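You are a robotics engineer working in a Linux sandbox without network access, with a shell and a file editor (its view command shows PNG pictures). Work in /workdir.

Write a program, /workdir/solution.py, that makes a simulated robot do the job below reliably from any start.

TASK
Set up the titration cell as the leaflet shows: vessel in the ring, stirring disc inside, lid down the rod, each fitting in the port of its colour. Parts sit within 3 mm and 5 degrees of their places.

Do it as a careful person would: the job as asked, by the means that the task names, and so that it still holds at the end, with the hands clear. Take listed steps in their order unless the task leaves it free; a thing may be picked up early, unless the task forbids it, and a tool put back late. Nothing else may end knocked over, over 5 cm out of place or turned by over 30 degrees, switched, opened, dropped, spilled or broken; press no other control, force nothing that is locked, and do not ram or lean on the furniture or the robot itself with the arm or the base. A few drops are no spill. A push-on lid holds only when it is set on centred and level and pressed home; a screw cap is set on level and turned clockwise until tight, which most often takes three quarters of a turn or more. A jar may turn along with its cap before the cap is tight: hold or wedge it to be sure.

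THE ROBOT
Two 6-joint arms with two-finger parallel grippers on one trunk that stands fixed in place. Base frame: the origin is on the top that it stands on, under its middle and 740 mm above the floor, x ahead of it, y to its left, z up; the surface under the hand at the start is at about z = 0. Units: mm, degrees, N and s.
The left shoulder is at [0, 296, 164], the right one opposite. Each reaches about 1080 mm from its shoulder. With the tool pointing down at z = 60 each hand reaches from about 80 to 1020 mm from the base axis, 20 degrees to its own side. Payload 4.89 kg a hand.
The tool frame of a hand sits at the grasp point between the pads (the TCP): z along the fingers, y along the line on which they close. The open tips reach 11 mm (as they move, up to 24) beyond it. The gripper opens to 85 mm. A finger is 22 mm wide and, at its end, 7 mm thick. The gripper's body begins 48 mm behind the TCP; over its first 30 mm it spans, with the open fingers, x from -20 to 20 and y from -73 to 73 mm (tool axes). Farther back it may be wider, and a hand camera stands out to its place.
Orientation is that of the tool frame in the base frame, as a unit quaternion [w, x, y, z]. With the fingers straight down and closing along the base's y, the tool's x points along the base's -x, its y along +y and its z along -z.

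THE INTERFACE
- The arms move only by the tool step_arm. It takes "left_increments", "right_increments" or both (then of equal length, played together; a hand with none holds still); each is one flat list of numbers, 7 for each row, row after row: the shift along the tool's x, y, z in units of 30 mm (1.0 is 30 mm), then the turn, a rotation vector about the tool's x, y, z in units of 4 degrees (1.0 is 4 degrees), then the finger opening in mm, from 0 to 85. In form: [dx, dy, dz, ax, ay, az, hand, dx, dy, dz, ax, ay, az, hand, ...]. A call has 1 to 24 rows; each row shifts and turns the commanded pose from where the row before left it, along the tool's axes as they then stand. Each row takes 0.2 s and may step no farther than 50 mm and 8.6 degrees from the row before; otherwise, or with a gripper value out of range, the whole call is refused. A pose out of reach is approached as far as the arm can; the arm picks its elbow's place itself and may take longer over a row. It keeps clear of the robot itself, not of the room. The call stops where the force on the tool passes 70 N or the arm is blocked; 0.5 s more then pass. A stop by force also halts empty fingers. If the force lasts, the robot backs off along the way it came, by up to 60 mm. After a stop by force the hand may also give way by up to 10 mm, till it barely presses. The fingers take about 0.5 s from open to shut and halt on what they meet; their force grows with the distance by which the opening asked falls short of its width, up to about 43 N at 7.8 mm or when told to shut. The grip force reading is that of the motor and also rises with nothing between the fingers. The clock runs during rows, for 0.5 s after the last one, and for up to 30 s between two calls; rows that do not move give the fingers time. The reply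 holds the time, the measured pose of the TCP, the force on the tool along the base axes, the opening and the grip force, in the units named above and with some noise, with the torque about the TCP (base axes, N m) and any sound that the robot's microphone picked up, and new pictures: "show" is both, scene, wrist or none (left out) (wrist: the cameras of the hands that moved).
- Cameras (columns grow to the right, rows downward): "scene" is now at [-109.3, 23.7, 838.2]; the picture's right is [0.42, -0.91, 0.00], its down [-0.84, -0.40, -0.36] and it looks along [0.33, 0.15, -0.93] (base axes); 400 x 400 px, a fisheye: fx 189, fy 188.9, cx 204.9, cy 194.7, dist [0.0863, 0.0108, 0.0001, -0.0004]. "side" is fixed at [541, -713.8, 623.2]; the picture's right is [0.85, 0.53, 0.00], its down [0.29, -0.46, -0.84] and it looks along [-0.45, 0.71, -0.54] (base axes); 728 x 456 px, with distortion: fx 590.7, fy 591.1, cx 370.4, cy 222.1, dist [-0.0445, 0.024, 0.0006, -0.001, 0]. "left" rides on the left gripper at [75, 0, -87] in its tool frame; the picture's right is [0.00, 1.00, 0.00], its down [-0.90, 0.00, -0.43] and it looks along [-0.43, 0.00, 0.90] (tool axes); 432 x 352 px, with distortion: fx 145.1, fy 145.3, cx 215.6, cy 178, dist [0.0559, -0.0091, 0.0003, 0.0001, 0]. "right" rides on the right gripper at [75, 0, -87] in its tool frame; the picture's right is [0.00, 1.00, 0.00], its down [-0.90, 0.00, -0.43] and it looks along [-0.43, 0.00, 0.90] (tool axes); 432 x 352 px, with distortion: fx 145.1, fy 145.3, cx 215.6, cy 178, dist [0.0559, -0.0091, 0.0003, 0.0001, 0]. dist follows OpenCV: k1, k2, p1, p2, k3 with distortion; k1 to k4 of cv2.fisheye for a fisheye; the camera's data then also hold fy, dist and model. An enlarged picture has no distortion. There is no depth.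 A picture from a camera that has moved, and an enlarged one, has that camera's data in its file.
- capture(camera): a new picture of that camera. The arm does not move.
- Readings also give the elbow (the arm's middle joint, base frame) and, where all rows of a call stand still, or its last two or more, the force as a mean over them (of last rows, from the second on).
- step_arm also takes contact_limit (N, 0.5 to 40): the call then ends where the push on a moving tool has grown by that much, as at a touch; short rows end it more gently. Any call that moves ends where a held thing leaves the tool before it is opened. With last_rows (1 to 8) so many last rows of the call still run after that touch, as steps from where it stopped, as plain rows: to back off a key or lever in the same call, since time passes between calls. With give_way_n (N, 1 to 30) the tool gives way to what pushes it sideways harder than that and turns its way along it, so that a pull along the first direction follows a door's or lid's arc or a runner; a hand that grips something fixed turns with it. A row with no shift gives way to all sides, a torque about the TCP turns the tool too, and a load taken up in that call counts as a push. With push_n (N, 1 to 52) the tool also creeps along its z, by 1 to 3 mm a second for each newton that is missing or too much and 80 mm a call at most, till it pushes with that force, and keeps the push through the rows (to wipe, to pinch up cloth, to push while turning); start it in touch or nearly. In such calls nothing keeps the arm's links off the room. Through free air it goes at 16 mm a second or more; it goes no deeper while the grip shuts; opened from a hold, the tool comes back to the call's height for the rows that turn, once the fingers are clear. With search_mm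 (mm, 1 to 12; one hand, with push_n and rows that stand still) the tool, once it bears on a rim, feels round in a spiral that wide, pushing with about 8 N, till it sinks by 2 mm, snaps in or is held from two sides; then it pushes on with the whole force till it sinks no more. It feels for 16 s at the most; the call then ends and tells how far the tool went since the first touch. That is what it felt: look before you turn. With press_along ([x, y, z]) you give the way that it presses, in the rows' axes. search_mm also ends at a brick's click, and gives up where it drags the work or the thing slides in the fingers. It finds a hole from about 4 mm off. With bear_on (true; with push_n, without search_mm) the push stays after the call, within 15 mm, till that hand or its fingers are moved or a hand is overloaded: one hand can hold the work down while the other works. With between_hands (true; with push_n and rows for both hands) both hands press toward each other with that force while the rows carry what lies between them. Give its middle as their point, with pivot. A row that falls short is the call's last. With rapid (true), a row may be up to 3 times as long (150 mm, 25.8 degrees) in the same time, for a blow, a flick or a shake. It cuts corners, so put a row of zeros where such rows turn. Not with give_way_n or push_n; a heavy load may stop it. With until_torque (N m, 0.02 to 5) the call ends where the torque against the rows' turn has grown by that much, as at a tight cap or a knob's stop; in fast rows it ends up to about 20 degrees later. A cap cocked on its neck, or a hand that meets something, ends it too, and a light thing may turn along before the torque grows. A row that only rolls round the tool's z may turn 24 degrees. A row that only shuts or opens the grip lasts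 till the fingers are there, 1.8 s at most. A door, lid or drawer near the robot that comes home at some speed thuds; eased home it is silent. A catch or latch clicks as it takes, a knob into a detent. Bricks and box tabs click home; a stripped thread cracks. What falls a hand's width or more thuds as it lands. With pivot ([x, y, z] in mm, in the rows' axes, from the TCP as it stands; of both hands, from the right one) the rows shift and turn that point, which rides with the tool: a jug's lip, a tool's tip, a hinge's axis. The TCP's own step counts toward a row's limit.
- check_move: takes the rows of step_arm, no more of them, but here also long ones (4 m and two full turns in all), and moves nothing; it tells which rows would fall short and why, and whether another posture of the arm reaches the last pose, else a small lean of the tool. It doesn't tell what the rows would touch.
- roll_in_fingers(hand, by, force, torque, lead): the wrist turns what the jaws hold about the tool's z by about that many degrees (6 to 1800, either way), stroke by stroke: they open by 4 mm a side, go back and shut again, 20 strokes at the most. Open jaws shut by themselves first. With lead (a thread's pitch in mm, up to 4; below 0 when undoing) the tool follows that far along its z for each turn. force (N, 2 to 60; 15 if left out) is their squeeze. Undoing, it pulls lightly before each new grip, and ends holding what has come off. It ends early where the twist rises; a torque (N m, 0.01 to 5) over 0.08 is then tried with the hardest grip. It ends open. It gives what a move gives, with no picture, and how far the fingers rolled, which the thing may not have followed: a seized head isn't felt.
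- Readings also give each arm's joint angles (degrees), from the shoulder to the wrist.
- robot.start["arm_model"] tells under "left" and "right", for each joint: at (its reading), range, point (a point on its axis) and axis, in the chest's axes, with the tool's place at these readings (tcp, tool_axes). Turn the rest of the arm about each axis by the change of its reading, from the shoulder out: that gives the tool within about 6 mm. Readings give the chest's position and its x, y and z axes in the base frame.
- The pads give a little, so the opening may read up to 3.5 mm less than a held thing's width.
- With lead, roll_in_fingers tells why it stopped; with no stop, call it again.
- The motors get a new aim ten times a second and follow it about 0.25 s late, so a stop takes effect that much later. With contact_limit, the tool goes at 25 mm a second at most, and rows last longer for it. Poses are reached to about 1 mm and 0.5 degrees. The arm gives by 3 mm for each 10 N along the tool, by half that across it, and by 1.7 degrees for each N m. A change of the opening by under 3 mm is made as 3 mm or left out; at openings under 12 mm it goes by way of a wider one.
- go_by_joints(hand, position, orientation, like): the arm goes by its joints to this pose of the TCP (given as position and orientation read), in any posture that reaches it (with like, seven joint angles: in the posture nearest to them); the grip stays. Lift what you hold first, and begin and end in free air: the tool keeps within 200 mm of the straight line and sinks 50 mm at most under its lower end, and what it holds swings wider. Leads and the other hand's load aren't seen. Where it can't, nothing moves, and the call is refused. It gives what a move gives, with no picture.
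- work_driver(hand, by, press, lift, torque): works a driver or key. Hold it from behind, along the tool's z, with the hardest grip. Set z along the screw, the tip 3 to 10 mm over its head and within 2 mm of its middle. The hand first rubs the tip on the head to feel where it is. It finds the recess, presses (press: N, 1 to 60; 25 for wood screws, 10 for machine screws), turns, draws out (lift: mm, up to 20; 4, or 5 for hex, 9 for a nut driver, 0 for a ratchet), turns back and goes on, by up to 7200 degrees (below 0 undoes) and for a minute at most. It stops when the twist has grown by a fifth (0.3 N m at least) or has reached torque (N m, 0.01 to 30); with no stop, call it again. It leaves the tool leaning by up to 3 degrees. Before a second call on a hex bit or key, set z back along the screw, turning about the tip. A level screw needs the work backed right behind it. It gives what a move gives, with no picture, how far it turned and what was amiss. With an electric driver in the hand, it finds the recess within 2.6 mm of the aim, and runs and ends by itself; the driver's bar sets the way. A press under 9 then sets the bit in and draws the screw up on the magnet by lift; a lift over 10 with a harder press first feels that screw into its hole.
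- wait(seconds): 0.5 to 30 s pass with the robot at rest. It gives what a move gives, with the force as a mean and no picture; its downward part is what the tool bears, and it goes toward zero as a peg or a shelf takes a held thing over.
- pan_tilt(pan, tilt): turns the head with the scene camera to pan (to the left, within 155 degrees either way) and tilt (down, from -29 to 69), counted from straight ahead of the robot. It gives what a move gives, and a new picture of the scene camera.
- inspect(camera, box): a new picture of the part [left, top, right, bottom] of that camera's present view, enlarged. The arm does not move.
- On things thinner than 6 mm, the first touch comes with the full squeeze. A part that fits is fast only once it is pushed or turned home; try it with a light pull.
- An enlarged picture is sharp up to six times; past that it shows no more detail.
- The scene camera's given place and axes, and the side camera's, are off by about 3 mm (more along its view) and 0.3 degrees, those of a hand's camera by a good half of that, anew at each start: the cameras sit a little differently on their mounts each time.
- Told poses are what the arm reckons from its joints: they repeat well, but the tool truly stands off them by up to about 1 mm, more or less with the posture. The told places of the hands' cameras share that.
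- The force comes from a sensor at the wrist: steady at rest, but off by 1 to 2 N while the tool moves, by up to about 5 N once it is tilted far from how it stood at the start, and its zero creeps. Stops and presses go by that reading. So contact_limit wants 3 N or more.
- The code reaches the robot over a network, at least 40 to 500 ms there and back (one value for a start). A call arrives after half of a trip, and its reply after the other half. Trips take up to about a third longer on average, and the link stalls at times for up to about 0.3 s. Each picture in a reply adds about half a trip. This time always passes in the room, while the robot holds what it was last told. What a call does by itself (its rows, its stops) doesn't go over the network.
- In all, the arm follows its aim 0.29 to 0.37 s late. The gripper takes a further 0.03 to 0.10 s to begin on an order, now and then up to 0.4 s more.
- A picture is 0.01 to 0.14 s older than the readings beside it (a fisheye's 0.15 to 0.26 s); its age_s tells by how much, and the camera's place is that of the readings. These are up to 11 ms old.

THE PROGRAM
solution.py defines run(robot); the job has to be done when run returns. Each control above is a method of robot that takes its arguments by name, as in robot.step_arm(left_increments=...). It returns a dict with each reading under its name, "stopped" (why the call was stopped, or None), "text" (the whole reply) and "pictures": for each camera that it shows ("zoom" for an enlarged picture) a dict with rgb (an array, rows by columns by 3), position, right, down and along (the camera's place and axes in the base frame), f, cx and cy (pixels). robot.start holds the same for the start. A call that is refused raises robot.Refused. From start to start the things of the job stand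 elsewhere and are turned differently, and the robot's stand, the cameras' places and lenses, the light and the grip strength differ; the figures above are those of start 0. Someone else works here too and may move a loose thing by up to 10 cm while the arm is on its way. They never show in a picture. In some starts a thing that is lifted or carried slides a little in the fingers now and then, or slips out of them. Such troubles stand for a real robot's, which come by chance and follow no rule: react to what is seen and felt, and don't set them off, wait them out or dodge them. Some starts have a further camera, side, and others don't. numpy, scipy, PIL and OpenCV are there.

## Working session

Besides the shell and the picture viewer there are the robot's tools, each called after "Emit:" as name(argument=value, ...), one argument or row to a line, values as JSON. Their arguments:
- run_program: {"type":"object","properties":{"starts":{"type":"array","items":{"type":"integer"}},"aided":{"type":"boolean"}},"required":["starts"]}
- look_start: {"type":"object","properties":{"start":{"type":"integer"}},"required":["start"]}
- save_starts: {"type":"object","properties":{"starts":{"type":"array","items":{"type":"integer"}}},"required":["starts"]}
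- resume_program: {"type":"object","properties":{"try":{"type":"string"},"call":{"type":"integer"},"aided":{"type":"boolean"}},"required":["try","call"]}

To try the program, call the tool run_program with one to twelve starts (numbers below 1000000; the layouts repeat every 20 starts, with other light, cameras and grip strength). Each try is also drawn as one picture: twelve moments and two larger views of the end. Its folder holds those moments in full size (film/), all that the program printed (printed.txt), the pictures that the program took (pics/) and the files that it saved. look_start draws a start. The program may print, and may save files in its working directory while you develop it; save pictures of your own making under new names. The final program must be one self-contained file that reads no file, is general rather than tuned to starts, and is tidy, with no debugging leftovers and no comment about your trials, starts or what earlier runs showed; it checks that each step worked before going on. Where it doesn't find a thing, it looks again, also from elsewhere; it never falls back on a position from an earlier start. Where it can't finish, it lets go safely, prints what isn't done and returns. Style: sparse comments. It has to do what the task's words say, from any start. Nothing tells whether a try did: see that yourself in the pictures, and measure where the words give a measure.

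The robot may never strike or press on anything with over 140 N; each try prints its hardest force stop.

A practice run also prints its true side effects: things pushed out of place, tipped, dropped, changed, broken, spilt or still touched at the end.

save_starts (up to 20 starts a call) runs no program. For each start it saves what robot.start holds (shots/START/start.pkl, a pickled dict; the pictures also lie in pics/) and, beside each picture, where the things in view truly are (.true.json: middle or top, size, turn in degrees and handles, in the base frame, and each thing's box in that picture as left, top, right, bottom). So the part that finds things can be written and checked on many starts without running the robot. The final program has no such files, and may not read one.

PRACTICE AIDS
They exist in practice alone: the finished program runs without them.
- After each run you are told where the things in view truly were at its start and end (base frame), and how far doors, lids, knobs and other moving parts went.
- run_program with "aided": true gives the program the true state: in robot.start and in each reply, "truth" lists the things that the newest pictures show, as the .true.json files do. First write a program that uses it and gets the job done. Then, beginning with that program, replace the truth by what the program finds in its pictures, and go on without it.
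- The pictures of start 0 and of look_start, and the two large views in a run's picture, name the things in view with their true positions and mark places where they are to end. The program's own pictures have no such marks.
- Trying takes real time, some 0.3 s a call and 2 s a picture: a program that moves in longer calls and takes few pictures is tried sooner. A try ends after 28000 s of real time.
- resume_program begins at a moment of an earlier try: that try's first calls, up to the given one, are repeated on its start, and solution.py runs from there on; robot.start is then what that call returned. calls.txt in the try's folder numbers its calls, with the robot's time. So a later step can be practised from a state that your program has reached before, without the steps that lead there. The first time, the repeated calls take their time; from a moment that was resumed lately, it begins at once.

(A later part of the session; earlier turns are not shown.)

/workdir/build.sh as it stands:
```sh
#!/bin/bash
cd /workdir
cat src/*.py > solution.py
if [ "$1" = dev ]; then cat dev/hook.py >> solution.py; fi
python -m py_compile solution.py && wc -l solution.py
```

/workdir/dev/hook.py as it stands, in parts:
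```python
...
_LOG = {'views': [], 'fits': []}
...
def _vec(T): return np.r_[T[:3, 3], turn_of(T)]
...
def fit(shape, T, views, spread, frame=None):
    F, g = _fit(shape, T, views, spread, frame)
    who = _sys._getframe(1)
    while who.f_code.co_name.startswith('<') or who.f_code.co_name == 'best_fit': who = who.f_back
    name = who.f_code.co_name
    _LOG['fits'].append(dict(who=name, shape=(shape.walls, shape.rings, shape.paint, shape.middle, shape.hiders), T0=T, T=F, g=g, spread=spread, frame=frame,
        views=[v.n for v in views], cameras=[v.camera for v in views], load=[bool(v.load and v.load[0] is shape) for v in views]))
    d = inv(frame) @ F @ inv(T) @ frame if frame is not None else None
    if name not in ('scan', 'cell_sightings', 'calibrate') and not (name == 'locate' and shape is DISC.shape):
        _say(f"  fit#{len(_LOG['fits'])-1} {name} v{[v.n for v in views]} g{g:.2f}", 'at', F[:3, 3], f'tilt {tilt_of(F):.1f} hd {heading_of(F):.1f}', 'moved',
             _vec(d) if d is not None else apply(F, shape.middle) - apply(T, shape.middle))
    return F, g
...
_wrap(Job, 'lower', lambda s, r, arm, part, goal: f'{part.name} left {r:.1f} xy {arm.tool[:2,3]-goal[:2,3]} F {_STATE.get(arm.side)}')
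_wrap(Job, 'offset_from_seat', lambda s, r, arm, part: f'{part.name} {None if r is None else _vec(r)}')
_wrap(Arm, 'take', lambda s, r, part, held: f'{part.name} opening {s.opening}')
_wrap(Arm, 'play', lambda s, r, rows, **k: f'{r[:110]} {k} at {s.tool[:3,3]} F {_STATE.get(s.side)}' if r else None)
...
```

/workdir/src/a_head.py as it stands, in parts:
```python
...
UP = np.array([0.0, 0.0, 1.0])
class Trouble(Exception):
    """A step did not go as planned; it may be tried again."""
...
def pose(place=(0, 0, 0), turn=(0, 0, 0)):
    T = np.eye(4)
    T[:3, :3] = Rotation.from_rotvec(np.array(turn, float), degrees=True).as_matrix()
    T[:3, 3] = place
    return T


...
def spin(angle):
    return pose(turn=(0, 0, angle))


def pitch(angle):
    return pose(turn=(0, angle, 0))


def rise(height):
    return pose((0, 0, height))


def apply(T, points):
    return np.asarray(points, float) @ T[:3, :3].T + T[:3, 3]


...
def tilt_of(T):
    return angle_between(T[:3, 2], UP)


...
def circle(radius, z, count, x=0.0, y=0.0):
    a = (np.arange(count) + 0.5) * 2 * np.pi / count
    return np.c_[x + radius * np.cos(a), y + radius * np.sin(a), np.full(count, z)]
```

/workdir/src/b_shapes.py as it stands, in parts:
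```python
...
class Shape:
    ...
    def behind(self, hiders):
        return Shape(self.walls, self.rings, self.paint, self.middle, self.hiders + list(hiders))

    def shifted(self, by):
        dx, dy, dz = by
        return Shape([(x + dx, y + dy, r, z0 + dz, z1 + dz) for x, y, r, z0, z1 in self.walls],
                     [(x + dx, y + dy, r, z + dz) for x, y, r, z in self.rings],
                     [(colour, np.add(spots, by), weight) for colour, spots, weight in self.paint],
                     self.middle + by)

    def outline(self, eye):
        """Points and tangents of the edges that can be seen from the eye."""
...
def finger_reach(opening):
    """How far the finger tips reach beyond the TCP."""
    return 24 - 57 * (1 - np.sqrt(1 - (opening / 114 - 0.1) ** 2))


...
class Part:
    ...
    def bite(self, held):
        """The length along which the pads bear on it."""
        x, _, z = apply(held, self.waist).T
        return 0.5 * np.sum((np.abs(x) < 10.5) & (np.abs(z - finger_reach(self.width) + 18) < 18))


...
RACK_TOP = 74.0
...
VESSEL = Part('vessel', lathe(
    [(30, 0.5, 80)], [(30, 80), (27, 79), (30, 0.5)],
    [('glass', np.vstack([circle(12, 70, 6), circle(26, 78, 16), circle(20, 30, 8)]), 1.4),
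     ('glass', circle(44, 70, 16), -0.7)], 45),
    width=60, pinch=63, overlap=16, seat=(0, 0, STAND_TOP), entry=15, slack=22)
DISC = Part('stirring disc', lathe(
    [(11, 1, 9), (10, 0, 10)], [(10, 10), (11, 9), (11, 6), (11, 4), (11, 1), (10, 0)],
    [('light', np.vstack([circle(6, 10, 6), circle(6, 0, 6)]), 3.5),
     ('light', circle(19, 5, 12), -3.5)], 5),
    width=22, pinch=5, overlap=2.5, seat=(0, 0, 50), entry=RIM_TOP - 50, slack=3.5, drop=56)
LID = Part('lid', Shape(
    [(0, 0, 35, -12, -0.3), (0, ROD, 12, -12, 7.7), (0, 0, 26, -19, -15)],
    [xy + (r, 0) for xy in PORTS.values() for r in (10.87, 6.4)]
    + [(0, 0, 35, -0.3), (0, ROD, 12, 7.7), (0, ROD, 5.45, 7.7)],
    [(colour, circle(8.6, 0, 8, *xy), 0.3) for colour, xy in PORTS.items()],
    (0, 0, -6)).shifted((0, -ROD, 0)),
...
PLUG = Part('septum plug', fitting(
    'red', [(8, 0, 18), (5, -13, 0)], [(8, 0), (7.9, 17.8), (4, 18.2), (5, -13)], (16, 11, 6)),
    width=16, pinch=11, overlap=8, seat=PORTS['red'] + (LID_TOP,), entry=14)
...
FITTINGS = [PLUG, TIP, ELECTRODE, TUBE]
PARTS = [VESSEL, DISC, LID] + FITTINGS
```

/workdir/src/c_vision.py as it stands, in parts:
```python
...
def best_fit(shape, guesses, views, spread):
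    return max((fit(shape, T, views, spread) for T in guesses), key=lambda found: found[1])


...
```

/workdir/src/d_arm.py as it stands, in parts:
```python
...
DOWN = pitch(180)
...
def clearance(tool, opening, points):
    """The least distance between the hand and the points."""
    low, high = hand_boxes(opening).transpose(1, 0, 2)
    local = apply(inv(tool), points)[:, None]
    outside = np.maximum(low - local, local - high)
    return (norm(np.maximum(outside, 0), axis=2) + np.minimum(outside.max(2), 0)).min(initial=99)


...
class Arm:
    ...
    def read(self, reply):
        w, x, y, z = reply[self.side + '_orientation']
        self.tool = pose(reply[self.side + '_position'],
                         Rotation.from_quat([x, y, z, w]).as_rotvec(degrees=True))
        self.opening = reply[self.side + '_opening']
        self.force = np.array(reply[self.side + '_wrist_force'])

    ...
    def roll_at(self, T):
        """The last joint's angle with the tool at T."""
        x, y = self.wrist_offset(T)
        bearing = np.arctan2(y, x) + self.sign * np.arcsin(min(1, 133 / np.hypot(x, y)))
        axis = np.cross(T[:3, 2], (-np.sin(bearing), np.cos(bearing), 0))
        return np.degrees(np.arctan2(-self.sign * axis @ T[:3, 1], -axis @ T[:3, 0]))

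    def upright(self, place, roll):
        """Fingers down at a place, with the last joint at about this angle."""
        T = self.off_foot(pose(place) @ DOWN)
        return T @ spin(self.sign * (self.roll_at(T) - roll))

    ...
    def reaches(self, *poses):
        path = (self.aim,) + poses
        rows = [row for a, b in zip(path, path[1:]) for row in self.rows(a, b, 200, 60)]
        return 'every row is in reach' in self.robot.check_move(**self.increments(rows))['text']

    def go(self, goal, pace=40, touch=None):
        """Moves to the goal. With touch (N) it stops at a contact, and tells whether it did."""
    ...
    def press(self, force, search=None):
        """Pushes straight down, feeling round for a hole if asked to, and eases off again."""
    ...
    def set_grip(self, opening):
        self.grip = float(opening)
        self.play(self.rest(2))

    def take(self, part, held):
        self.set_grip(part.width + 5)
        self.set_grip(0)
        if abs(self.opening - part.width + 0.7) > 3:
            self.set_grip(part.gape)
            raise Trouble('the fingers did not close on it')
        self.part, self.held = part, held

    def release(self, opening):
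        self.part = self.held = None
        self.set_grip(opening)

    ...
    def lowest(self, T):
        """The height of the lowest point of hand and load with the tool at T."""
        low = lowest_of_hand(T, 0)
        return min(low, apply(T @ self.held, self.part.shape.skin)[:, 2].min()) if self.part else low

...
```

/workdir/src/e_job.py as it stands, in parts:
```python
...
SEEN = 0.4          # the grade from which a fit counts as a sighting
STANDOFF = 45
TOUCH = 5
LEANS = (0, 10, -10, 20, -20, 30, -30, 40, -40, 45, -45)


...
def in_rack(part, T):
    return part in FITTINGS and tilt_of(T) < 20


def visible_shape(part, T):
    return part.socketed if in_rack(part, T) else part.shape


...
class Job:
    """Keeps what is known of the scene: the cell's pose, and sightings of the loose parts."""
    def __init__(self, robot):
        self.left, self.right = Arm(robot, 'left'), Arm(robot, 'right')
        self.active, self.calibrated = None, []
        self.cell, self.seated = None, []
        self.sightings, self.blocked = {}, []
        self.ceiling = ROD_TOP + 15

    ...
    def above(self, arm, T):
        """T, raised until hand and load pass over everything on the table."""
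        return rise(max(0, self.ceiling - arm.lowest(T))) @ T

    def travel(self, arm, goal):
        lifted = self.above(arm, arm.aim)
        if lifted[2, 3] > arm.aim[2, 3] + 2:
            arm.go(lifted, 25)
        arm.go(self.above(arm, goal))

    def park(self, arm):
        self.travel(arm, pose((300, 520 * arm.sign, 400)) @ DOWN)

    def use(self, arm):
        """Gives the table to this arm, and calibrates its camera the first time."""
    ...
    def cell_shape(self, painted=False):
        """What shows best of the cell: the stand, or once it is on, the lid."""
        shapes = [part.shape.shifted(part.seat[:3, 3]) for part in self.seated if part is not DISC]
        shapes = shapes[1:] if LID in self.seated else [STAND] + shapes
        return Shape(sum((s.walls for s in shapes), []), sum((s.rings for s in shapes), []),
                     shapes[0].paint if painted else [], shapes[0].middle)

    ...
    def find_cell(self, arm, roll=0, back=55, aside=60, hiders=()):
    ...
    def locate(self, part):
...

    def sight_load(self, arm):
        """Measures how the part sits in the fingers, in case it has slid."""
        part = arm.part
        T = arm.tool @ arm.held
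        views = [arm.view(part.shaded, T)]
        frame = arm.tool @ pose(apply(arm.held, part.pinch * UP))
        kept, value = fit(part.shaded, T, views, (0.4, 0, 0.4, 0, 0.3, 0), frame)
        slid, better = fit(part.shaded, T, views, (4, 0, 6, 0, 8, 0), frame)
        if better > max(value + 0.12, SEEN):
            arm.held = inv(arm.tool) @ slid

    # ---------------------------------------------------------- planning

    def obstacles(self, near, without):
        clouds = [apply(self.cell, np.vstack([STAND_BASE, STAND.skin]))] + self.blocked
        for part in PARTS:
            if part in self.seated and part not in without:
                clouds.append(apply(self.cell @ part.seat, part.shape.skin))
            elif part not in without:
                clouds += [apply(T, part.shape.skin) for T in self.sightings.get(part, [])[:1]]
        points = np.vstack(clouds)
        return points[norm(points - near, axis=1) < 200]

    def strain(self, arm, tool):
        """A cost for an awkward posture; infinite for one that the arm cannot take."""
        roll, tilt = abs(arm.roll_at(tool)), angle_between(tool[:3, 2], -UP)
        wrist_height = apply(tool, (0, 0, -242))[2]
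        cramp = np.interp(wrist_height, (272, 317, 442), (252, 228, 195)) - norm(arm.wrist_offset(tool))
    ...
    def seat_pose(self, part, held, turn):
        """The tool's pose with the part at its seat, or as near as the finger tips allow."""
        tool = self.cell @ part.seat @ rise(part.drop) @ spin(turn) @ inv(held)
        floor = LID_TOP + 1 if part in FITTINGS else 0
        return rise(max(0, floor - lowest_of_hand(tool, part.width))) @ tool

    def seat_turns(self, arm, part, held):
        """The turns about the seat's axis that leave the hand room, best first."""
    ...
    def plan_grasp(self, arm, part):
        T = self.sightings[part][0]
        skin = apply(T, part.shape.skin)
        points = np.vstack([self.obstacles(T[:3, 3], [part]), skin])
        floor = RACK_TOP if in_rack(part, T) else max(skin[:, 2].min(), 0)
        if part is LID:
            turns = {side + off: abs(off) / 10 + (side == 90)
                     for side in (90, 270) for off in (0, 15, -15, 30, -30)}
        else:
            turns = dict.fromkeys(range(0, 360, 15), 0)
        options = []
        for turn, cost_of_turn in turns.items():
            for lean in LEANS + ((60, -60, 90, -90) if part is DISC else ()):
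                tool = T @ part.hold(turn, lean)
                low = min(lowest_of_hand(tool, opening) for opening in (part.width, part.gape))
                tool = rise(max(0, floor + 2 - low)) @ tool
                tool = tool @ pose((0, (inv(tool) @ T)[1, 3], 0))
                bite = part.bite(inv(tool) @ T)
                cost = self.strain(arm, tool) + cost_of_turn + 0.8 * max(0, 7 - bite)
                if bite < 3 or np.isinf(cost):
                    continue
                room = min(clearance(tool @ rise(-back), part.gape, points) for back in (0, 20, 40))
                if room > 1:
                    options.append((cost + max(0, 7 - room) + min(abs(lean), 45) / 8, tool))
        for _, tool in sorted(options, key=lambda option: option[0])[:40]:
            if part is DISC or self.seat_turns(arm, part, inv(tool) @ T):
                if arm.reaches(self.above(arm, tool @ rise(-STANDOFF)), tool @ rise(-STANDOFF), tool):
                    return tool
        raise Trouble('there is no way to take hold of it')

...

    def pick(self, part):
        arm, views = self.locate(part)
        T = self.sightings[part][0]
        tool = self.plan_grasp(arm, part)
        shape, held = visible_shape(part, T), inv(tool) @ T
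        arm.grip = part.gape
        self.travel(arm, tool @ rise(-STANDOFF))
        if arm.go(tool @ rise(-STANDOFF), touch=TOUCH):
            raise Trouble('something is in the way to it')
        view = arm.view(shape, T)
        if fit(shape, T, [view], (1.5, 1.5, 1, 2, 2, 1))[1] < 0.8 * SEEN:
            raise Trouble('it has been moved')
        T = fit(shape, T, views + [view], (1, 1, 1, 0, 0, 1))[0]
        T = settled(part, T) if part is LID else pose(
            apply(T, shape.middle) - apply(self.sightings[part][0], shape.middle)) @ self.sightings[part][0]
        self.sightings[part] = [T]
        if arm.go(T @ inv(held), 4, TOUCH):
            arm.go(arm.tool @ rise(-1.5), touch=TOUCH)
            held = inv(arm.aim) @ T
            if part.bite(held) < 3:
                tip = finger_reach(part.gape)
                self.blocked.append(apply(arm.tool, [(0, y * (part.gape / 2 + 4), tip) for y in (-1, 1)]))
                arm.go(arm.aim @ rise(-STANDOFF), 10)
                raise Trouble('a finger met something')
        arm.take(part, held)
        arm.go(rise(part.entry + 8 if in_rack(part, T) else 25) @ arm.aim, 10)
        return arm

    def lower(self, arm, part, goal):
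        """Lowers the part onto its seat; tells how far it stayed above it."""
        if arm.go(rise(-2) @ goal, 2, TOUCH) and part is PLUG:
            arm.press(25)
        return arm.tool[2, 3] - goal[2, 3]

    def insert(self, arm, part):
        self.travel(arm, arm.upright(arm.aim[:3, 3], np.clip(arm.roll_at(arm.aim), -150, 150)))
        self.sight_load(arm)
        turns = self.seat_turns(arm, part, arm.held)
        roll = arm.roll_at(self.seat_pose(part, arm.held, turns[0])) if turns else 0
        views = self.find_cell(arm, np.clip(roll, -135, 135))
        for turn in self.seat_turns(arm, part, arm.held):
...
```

View /workdir/v/a.png

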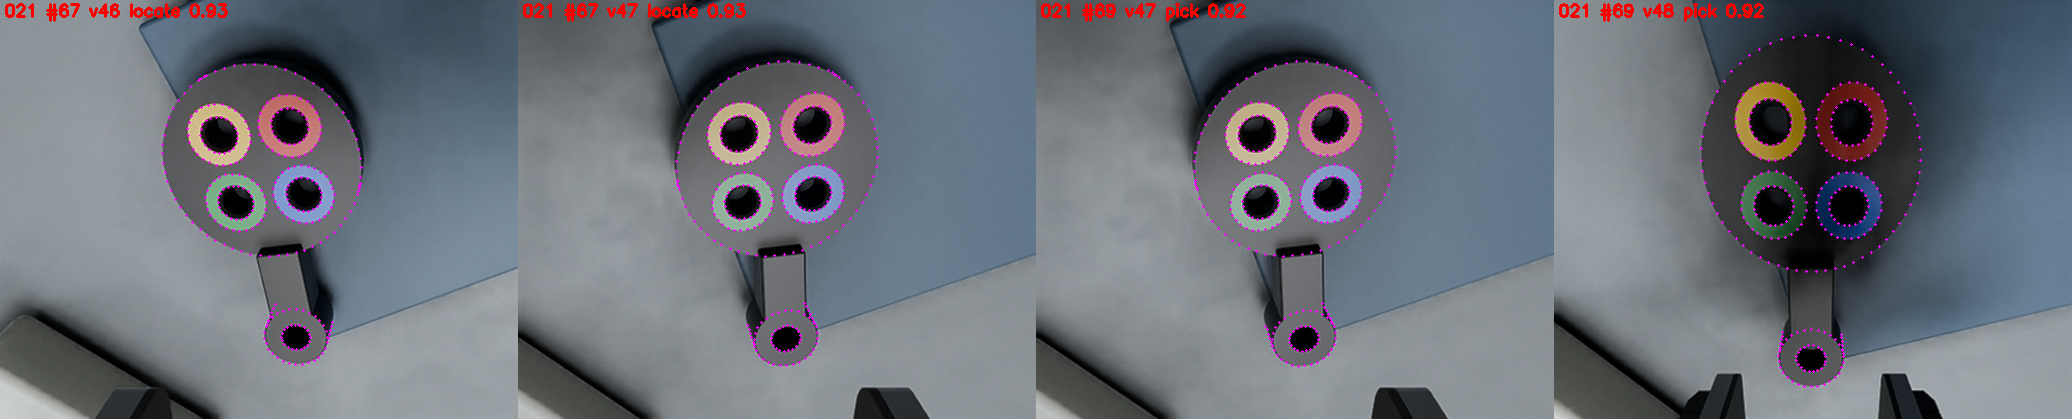

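```bash
cd /workdir && python - <<'E'
import re
s=open('src/e_job.py').read()
def swap(a,b):
    global s
    assert s.count(a)==1,(s.count(a),a)
    s=s.replace(a,b)
def between(a,b,new):
    global s
    i=s.index(a); j=s.index(b,i) if b else len(s)
    s=s[:i]+new+s[j:]

swap("""TOUCH = 5
""","""TOUCH = 5
RACK_BELOW = np.vstack([circle(22, z, 12) for z in range(-70, -5, 12)])
""")
swap("""        self.sightings, self.blocked = {}, []
""","""        self.sightings, self.homes, self.blocked = {}, {}, []
""")
between("    def sight_load(","    # ---------------------------------------------------------- planning",'''    def sight_load(self, arm):
        """Measures how the part sits in the fingers, in case it has slid."""
        part, T = arm.part, arm.tool @ arm.held
        views = [arm.view(part.shaded, T)]
        frame = T @ rise(part.pinch) @ spin(np.degrees(np.arctan2(-arm.held[1, 0], arm.held[1, 1])))
        value = fit(part.shaded, T, views, (0.4, 0, 0.4, 0, 0.3, 0), frame)[1]
        slid, better = fit(part.shaded, T, views, (4, 0, 6, 0, 8 * (part is not DISC),
                                                   5 * (part is LID)), frame)
        if better > max(value + (0 if part is LID else 0.12), SEEN):
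            arm.held = inv(arm.tool) @ slid

    def offset_from_seat(self, arm, part):
        """Where the part is seen, relative to its seat; None if it is not seen there."""
        own = part.shape.shifted(part.seat[:3, 3])
        back, aside = (75, 22) if part is DISC else (55, 60)
        views = self.find_cell(arm, np.clip(arm.roll_at(arm.aim), -120, 120), back, aside, own.walls)
        others = [] if part is DISC else self.cell_shape().shifted(-part.seat[:3, 3]).walls
        shape = (part.socketed if part in FITTINGS else part.shape).behind(others)
        seat = self.cell @ part.seat
        if part is DISC:
            guesses = [seat] + [seat @ pose(place) for place in circle(11, 0, 6)]
            T, value = best_fit(shape, guesses, views, (4, 4, 1, 0, 0, 0))
        else:
            T, value = best_fit(shape, [seat, seat @ rise(9)], views, (2, 2, 4, 2, 2, 2))
        return inv(seat) @ T if value > SEEN else None

''')
swap("""        for part in PARTS:
            if part in self.seated and part not in without:
""","""        clouds += [apply(T, RACK_BELOW) for part, T in self.homes.items() if in_rack(part, T)]
        for part in PARTS:
            if part in self.seated and part not in without:
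""")
swap("floor = RACK_TOP if in_rack(part, T) else","floor = T[2, 3] if in_rack(part, T) else")
between("    def pick(",None,'''    def pick(self, part):
        arm, views = self.locate(part)
        T = self.sightings[part][0]
        tool = self.plan_grasp(arm, part)
        shape, held = visible_shape(part, T), inv(tool) @ T
        arm.grip = part.gape
        self.approach(arm, tool @ rise(-STANDOFF))
        view = arm.view(shape, T)
        if fit(shape, T, [view], (1.5, 1.5, 1, 2, 2, 1))[1] < 0.8 * SEEN:
            raise Trouble('it has been moved')
        T = fit(shape, T, views + [view], (1, 1, 1, 0, 0, 0))[0]
        if arm.go(T @ inv(held), 4, TOUCH):
            tips = [(0, y * (part.gape / 2 + 4), finger_reach(part.gape)) for y in (-1, 1)]
            arm.go(arm.tool @ rise(-1.5), touch=TOUCH)
            if part.bite(inv(arm.tool) @ T) < 3:
                self.blocked.append(apply(arm.tool, tips))
                arm.go(arm.aim @ rise(-STANDOFF), 10)
                raise Trouble('a finger met something')
        arm.take(part, T)
        self.sightings[part], self.blocked = [T], []
        self.homes.setdefault(part, T)
        arm.go(rise(part.entry + 8 if in_rack(part, T) else 25) @ arm.aim, 10)

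    def set_down(self, arm, goal):
        """Lowers the hand to about the goal, till it or its load bears, and lets go."""
        part = arm.part
        self.approach(arm, rise(12) @ goal)
        arm.go(rise(-10) @ goal, 2, TOUCH)
        arm.go(rise(0.5) @ arm.tool)
        self.sightings[part] = [arm.tool @ arm.held]
        arm.release(part.gape)
        arm.go(arm.aim @ rise(-STANDOFF), 10)

    def lay_flat(self, arm, lean):
        """Lays a disc that is held askew where the vessel stood, to be taken afresh."""
        spot = self.homes[VESSEL][:3, 3]
        points = self.obstacles(spot, [DISC])
        options = []
        for heading in range(0, 360, 15):
            tool = spin(heading) @ DOWN @ pitch(-np.clip(lean, -42, 42))
            tool = pose((*spot[:2] - apply(tool @ arm.held, DISC.shape.middle)[:2], 0)) @ tool
            tool = rise(spot[2] - arm.lowest(tool)) @ tool
            room = min(clearance(rise(up) @ tool, DISC.gape, points) for up in (0, 25, 50))
            cost = self.strain(arm, tool) + max(0, 15 - room)
            if room > 1 and np.isfinite(cost):
                options.append((cost, tool))
        for _, tool in sorted(options, key=lambda option: option[0]):
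            if arm.reaches(self.above(arm, tool), tool):
                return self.set_down(arm, tool)
        raise Trouble('there is no room to lay it flat')

    def lower(self, arm, part, goal):
        """Lowers the part until it bears; tells how far it stayed above its seat."""
        if part is DISC:
            arm.go(goal, 2, TOUCH)
        elif arm.go(rise(1.5) @ goal, 2, 14):
            if part is PLUG:
                arm.press(25)
        elif not arm.go(rise(-7) @ goal, 1, 4):
            raise Trouble('its seat is not under it')
        return arm.tool[2, 3] - goal[2, 3]

    def insert(self, arm, part):
        self.travel(arm, arm.upright(arm.aim[:3, 3], np.clip(arm.roll_at(arm.aim), -150, 150)))
        self.sight_load(arm)
        lean = np.degrees(np.arctan2(*arm.held[::2, 2][:2] * np.sign(arm.held[2, 2] + 1e-6)))
        if part is DISC and abs(lean) > 6:
            return self.lay_flat(arm, lean)
        turns = self.seat_turns(arm, part, arm.held)
        roll = arm.roll_at(self.seat_pose(part, arm.held, turns[0])) if turns else 0
        self.find_cell(arm, np.clip(roll, -135, 135))
        for turn in self.seat_turns(arm, part, arm.held):
            goal = self.seat_pose(part, arm.held, turn)
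            if arm.reaches(self.above(arm, goal), goal):
                break
        else:
            self.put_back(arm)
            raise Trouble('it could not be brought to its seat as it was held')
        hover = rise(part.entry - part.drop + 7)
        self.approach(arm, hover @ goal)
        self.sight_load(arm)
        shape = self.cell_shape()
        view = arm.view(shape, self.cell)
        if len(view.outline(shape, self.cell)[0]) > 0.3 * len(shape.edges):
            if fit(shape, self.cell, [view], (1.5, 1.5, 0, 0, 0, 1))[1] < 0.7 * SEEN:
                raise Trouble('the stand has been moved')
            self.cell = fit(shape, self.cell, [view], (0.6, 0.6, 0, 0, 0, 0.3))[0]
        goal = self.seat_pose(part, arm.held, turn)
        arm.go(hover @ goal, 2, TOUCH)
        near_enough = {DISC: 10, PLUG: 7}.get(part, 4)
        if self.lower(arm, part, goal) > near_enough:
            if part is DISC:
                raise Trouble('the fingers met the vessel')
            arm.press(8, search=4)
            goal[:2, 3] = arm.tool[:2, 3]
            if self.lower(arm, part, goal) > near_enough:
                raise Trouble('it does not go into its seat')
        self.ceiling = max(self.ceiling, part.seat[2, 3] + part.top + 15)
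        arm.release(part.width + part.slack)
        if part is DISC:
            arm.set_grip(15)
        arm.go(arm.aim @ rise(-35), 8)

    def put_back(self, arm):
        self.set_down(arm, self.sightings[arm.part][0] @ inv(arm.held))

    def press_home(self, arm, part, height):
        """Presses on the top of a fitting with the shut fingers."""
        top = apply(self.cell @ part.seat, (part.top + finger_reach(0)) * UP)
        points = self.obstacles(top, [part, VESSEL, LID])
        tools = [arm.upright(top, roll) for roll in range(-150, 151, 15)]
        tool = max(tools, key=lambda T: min(clearance(T, 0, points), 12) - self.strain(arm, T))
        arm.grip = 0.0
        self.approach(arm, rise(height + 8) @ tool)
        arm.go(rise(-5) @ tool, 2, TOUCH)
        arm.press(45 if part is PLUG else 20)
        arm.grip = 0.0
        arm.go(rise(30) @ arm.aim, 10)
        arm.set_grip(60)

    def confirm(self, arm, part):
        """Whether the part is seen in its seat; a fitting that stands proud is pressed home."""
        offset = self.offset_from_seat(arm, part)
        if offset is None:
            return False
        if part is DISC:
            return True
        centred = norm(offset[:2, 3]) < 3.5 and tilt_of(offset) < 6
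        if centred and part in FITTINGS and (part is PLUG or offset[2, 3] > 2):
            self.press_home(arm, part, offset[2, 3])
            offset = self.offset_from_seat(arm, part)
            if offset is None or offset[2, 3] > 3:
                raise Trouble('it does not go home')
        self.sightings[part] = [self.cell @ part.seat @ offset]
        return centred and offset[2, 3] < 3

    def install(self, part):
        """Does whichever stage is due, until the part is seen in its seat."""
        for _ in range(16):
            try:
                if self.active.part:
                    self.insert(self.active, part)
                elif part in self.homes and self.confirm(self.active, part):
                    self.seated.append(part)
                    return True
                else:
                    self.pick(part)
            except (Trouble, self.refused) as trouble:
                print(f'{part.name}: {trouble}')
        return False

    def assemble(self):
        for arm in (self.left, self.right):
            arm.go(rise(max(0, 330 - arm.aim[2, 3])) @ arm.aim)
        self.use(self.left)
        for part in PARTS:
            if not self.install(part):
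                return

    def withdraw(self, arm):
        if arm.part:
            self.put_back(arm)
        self.park(arm)


def run(robot):
    job = Job(robot)
    for stage in (job.assemble, lambda: job.withdraw(job.left), lambda: job.withdraw(job.right)):
        try:
            stage()
        except (Trouble, robot.Refused) as trouble:
            print(trouble)
    missing = [part.name for part in PARTS if part not in job.seated]
    print('Not done: ' + ', '.join(missing) if missing else 'The cell is set up.')
''')
swap("""    def park(self, arm):""","""    def approach(self, arm, goal):
        self.travel(arm, goal)
        if arm.go(goal, 5, TOUCH):
            raise Trouble('something is in the way')

    def park(self, arm):""")
swap("""        self.active, self.calibrated = None, []
""","""        self.refused = robot.Refused
        self.active, self.calibrated = None, []
""")
open('src/e_job.py','w').write(s)

s=open('src/d_arm.py').read()
swap("""    def take(self, part, held):
        self.set_grip(part.width + 5)
""","""    def take(self, part, T):
        self.set_grip(part.width + 5)
        held = inv(self.tool) @ T
        held[1, 3] = 0
""")
open('src/d_arm.py','w').write(s)
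s=open('dev/hook.py').read()
swap("lambda s, r, part, held: f'{part.name} opening {s.opening}'","lambda s, r, part, T: f'{part.name} opening {s.opening} held {_vec(s.held)}'")
swap("if name not in ('scan', 'cell_sightings', 'calibrate') and not (name == 'locate' and shape is DISC.shape):","if name not in ('scan', 'cell_sightings', 'calibrate', 'offset_from_seat') and not (name == 'locate' and shape is DISC.shape):")
swap("f'{part.name} {None if r is None else _vec(r)}'","f'{part.name} {None if r is None else _vec(r)} g{max(f[\"g\"] for f in _LOG[\"fits\"][-7:] if f[\"who\"] == \"offset_from_seat\"):.2f} #{len(_LOG[\"fits\"])-1}'")
open('dev/hook.py','w').write(s)
E
./build.sh dev
```

```text
1237 solution.py
```

Emit:
run_program(
  starts=[2,18],
  aided=true,
)

```text
start 2: the program ran to its end; ended at 523 s after 310 calls; force stops 0; side effects: none; picture: runs/022_start2/film.png
truly, at the start (base frame, mm): titration stand middle [343.0, -50.0, 80.0], turned 19.0 degrees; titration vessel middle [361.0, 283.0, 48.0], turned -113.0 degrees; stirring disc middle [280.0, 253.0, 13.0], turned 61.0 degrees; cell lid middle [293.0, 121.0, 22.0], turned -115.0 degrees; septum plug middle [308.0, -312.0, 76.0], turned -104.0 degrees; platinum electrode middle [298.0, -353.0, 69.0], turned -104.0 degrees; drying tube middle [319.0, -272.0, 102.0], turned -104.0 degrees; titration cell leaflet middle [583.0, 35.0, 133.0], turned -89.0 degrees; lens wipe box middle [640.0, -560.0, 35.0], turned -97.0 degrees; fitting holder middle [310.0, -291.0, 37.0], turned -104.0 degrees
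truly, at the end (base frame, mm): titration stand middle [343.0, -50.0, 80.0], turned 19.0 degrees; titration vessel middle [348.0, -63.0, 86.0], turned -154.0 degrees; stirring disc middle [350.0, -62.0, 55.0], turned 33.0 degrees; cell lid middle [341.0, -43.0, 133.0], turned 20.0 degrees; septum plug middle [341.0, -79.0, 140.0], turned -114.0 degrees; dosing tip middle [365.0, -71.0, 125.0], turned -129.0 degrees; platinum electrode middle [333.0, -56.0, 133.0], turned 22.0 degrees; drying tube middle [356.0, -48.0, 166.0], turned -83.0 degrees; fitting holder middle [310.0, -291.0, 37.0], turned -104.0 degrees
t_limit': 4} at [333.2 -55.7 185.2] F [0.9, 0.2, -0.1] (0.0s)
[267   455] lower platinum electrode left -0.2 xy [ 0.3 -0.4] F [0.9, 0.2, -0.1] (0.0s)
[268   457]       truth platinum electrode base [333. -56. 133.] 22.0 0
[274   464]   fit#140 find_cell v[81, 82] g0.77 at [348.8 -63.3   0. ] tilt 0.0 hd 20.6 moved [-0.1 -0.4  0. ]
[274   464] offset_from_seat platinum electrode [-0.2 -0.1  0.1  0.   0.2 -0. ] g0.82 #142 (0.3s)
[278   471]   fit#143 locate v[83, 84] g0.77 at [ 318.8 -271.3   74.3] tilt 0.2 hd -0.0 moved [0.6 1.  0.1]
[278   471] locate drying tube [ 318.7 -271.3   74.3    0.     0.     0. ] g0.77 #143 (0.1s)
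[279   471] plan_grasp drying tube tool [ 318.7 -271.3  144.2] tilt 0 lean 0 roll 3 (0.6s)
[282   477]   fit#144 pick v[85] g0.83 at [ 319.1 -271.4   72.9] tilt 0.2 hd -0.0 moved [ 0.5  0.  -1.3]
[282   477]   fit#145 pick v[83, 84, 85] g0.79 at [ 318.6 -271.3   74.1] tilt 0.0 hd 0.0 moved [-0.   0.1 -0.2]
[285   484] take drying tube opening 16.0 held [  0.4   0.   69.8   0.2 180.    0.2] (0.0s)
[286   486]       truth drying tube HAND [ 0.3 -0.2 41.7] -104.0 0
[289   489]   fit#146 sight_load v[86] g0.54 at [ 318.6 -270.8  217.3] tilt 0.0 hd -0.0 moved [ 0.3 -0.  -0.2 -0.  -0.  -0. ]
[289   489]   fit#147 sight_load v[86] g0.46 at [ 326.8 -270.8  211.5] tilt 13.5 hd 0.0 moved [ -5.1  -0.   -7.5   0.  -13.5   0. ]
[293   495]   fit#148 find_cell v[87, 88] g0.76 at [348.8 -63.4   0. ] tilt 0.0 hd 20.7 moved [-0.  -0.1  0. ]
[297   501]   fit#149 sight_load v[89] g0.48 at [356.1 -47.3 160.9] tilt 0.3 hd 20.6 moved [ 0.1 -0.  -0.3 -0.  -0.1 -0. ]
[297   501]   fit#150 sight_load v[89] g0.49 at [363.1 -44.7 159.5] tilt 5.7 hd 20.6 moved [ 2.   0.  -2.   0.  -5.6  0. ]
[298   501]   fit#151 insert v[90] g0.76 at [348.9 -63.3   0. ] tilt 0.0 hd 20.6 moved [0.1 0.1 0. ]
[298   501]   fit#152 insert v[90] g0.76 at [348.9 -63.3   0. ] tilt 0.0 hd 20.6 moved [0.1 0.1 0. ]
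[301   508] play stopped in row 5 (right hand): the force on the tool changed by as much as was asked; the commanded pose now l {'contact_limit': 4} at [356.4 -47.4 207.9] F [0.7, -0.4, -0.4] (0.0s)
[301   508] lower drying tube left 0.1 xy [-0.2 -0.2] F [0.7, -0.4, -0.4] (0.0s)
[302   510]       truth drying tube base [356. -48. 166.] -83.0 0
[308   517]   fit#153 find_cell v[91, 92] g0.75 at [348.5 -63.8   0. ] tilt 0.0 hd 20.4 moved [-0.4 -0.5  0. ]
[308   517] offset_from_seat drying tube [-0.2  0.1  0.1  0.2  0.1  0. ] g0.74 #155 (0.4s)
The cell is set up.
views 93 cpu 30

start 18: the program ran to its end; ended at 490 s after 323 calls; force stops 0; side effects: none; picture: runs/022_start18/film.png
truly, at the start (base frame, mm): titration stand middle [348.0, -4.0, 80.0], turned 160.0 degrees; titration vessel middle [378.0, 312.0, 48.0], turned -89.0 degrees; stirring disc middle [312.0, 312.0, 13.0], turned -89.0 degrees; cell lid middle [363.0, 188.0, 22.0], turned -35.0 degrees; septum plug middle [297.0, -250.0, 76.0], turned -95.0 degrees; dosing tip middle [303.0, -166.0, 61.0], turned -95.0 degrees; platinum electrode middle [293.0, -291.0, 69.0], turned -95.0 degrees; drying tube middle [300.0, -208.0, 102.0], turned -95.0 degrees; titration cell leaflet middle [573.0, -20.0, 133.0], turned -91.0 degrees; cell parts holder middle [350.0, 252.0, 4.0], turned -89.0 degrees; fitting holder middle [294.0, -228.0, 37.0], turned -95.0 degrees; lens wipe box middle [640.0, -510.0, 35.0], turned -97.0 degrees
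truly, at the end (base frame, mm): titration stand middle [349.0, -4.0, 80.0], turned 160.0 degrees; titration vessel middle [354.0, 9.0, 86.0], turned -140.0 degrees; stirring disc middle [354.0, 11.0, 55.0], turned -140.0 degrees; cell lid middle [347.0, -11.0, 133.0], turned 159.0 degrees; septum plug middle [370.0, 17.0, 140.0], turned -115.0 degrees; dosing tip middle [347.0, 25.0, 125.0], turned -174.0 degrees; platinum electrode middle [362.0, -7.0, 133.0], turned -21.0 degrees; drying tube middle [338.0, 2.0, 166.0], turned -127.0 degrees
  430] lower platinum electrode left 1.3 xy [ 0.2 -0.1] F [-1.3, 0.4, 1.6] (0.0s)
[281   431]       truth platinum electrode base [362.  -7. 133.] -21.0 0
[287   438]   fit#161 find_cell v[88, 89] g0.78 at [355.4   8.9  -0. ] tilt 0.0 hd 159.1 moved [ 0.2 -0.7  0. ]
[287   438] offset_from_seat platinum electrode [-0.3 -0.2  0.5 -0.  -0.2 -0. ] g0.83 #163 (0.4s)
[291   443]   fit#164 locate v[90, 91] g0.75 at [ 301.1 -208.    73.9] tilt 0.4 hd 0.0 moved [0.  0.5 0.2]
[291   443] locate drying tube [ 300.8 -208.    73.9    0.     0.     0. ] g0.75 #164 (0.1s)
[292   443] plan_grasp drying tube tool [ 300.8 -208.   143.9] tilt 0 lean 0 roll 2 (0.7s)
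[295   448]   fit#165 pick v[92] g0.78 at [ 301.6 -208.1   72.9] tilt 0.4 hd -0.0 moved [ 0.5  0.1 -1.1]
[295   448]   fit#166 pick v[90, 91, 92] g0.73 at [ 300.7 -207.9   73.8] tilt 0.0 hd 0.0 moved [-0.1  0.  -0.2]
[298   455] take drying tube opening 16.4 held [ -0.5   0.   69.6 -23.2 178.5   0. ] (0.0s)
[299   457]       truth drying tube HAND [ 0.4 -0.4 41.4] -95.0 0
[302   460]   fit#167 sight_load v[93] g0.50 at [ 301.  -207.8  216.5] tilt 0.1 hd -0.0 moved [-0.2 -0.  -0.4 -0.  -0.1 -0. ]
[302   460]   fit#168 sight_load v[93] g0.53 at [ 302.4 -207.4  213.2] tilt 0.7 hd -0.0 moved [ 2.1 -0.  -3.7 -0.   0.7 -0. ]
[306   465]   fit#169 find_cell v[94, 95] g0.78 at [355.6   9.   -0. ] tilt 0.0 hd 159.2 moved [0.2 0.1 0. ]
[309   470]       truth drying tube HAND [ 1.3 -0.8 42.9] -127.0 1
[310   470]   fit#170 sight_load v[96] g0.52 at [339.2   2.5 160.4] tilt 0.3 hd -35.8 moved [-0.7  0.  -0.8  0.   0.1 -0. ]
[310   470]   fit#171 sight_load v[96] g0.49 at [347.2  -0.5 158.4] tilt 6.1 hd -35.8 moved [ 1.5  0.  -3.1 -0.  -6.1 -0. ]
[311   470]   fit#172 insert v[97] g0.66 at [355.5   9.2  -0. ] tilt 0.0 hd 159.1 moved [-0.1  0.2  0. ]
[311   470]   fit#173 insert v[97] g0.66 at [355.5   9.2  -0. ] tilt 0.0 hd 159.1 moved [-0.1  0.2  0. ]
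[314   476] play stopped in row 4 (right hand): the force on the tool changed by as much as was asked; the commanded pose now l {'contact_limit': 4} at [338.9   2.2 208.7] F [-1.5, 1.3, 0.9] (0.0s)
[314   476] lower drying tube left 1.1 xy [-0.  0.] F [-1.5, 1.3, 0.9] (0.0s)
[315   478]       truth drying tube base [338.   2. 166.] -127.0 0
[321   484]   fit#174 find_cell v[98, 99] g0.70 at [355.1   9.1  -0. ] tilt 0.0 hd 159.5 moved [-0.4 -0.1 -0. ]
[321   484] offset_from_seat drying tube [ 0.5 -2.   0.1 -1.7  0.  -0. ] g0.62 #176 (0.4s)
The cell is set up.
views 100 cpu 38
```

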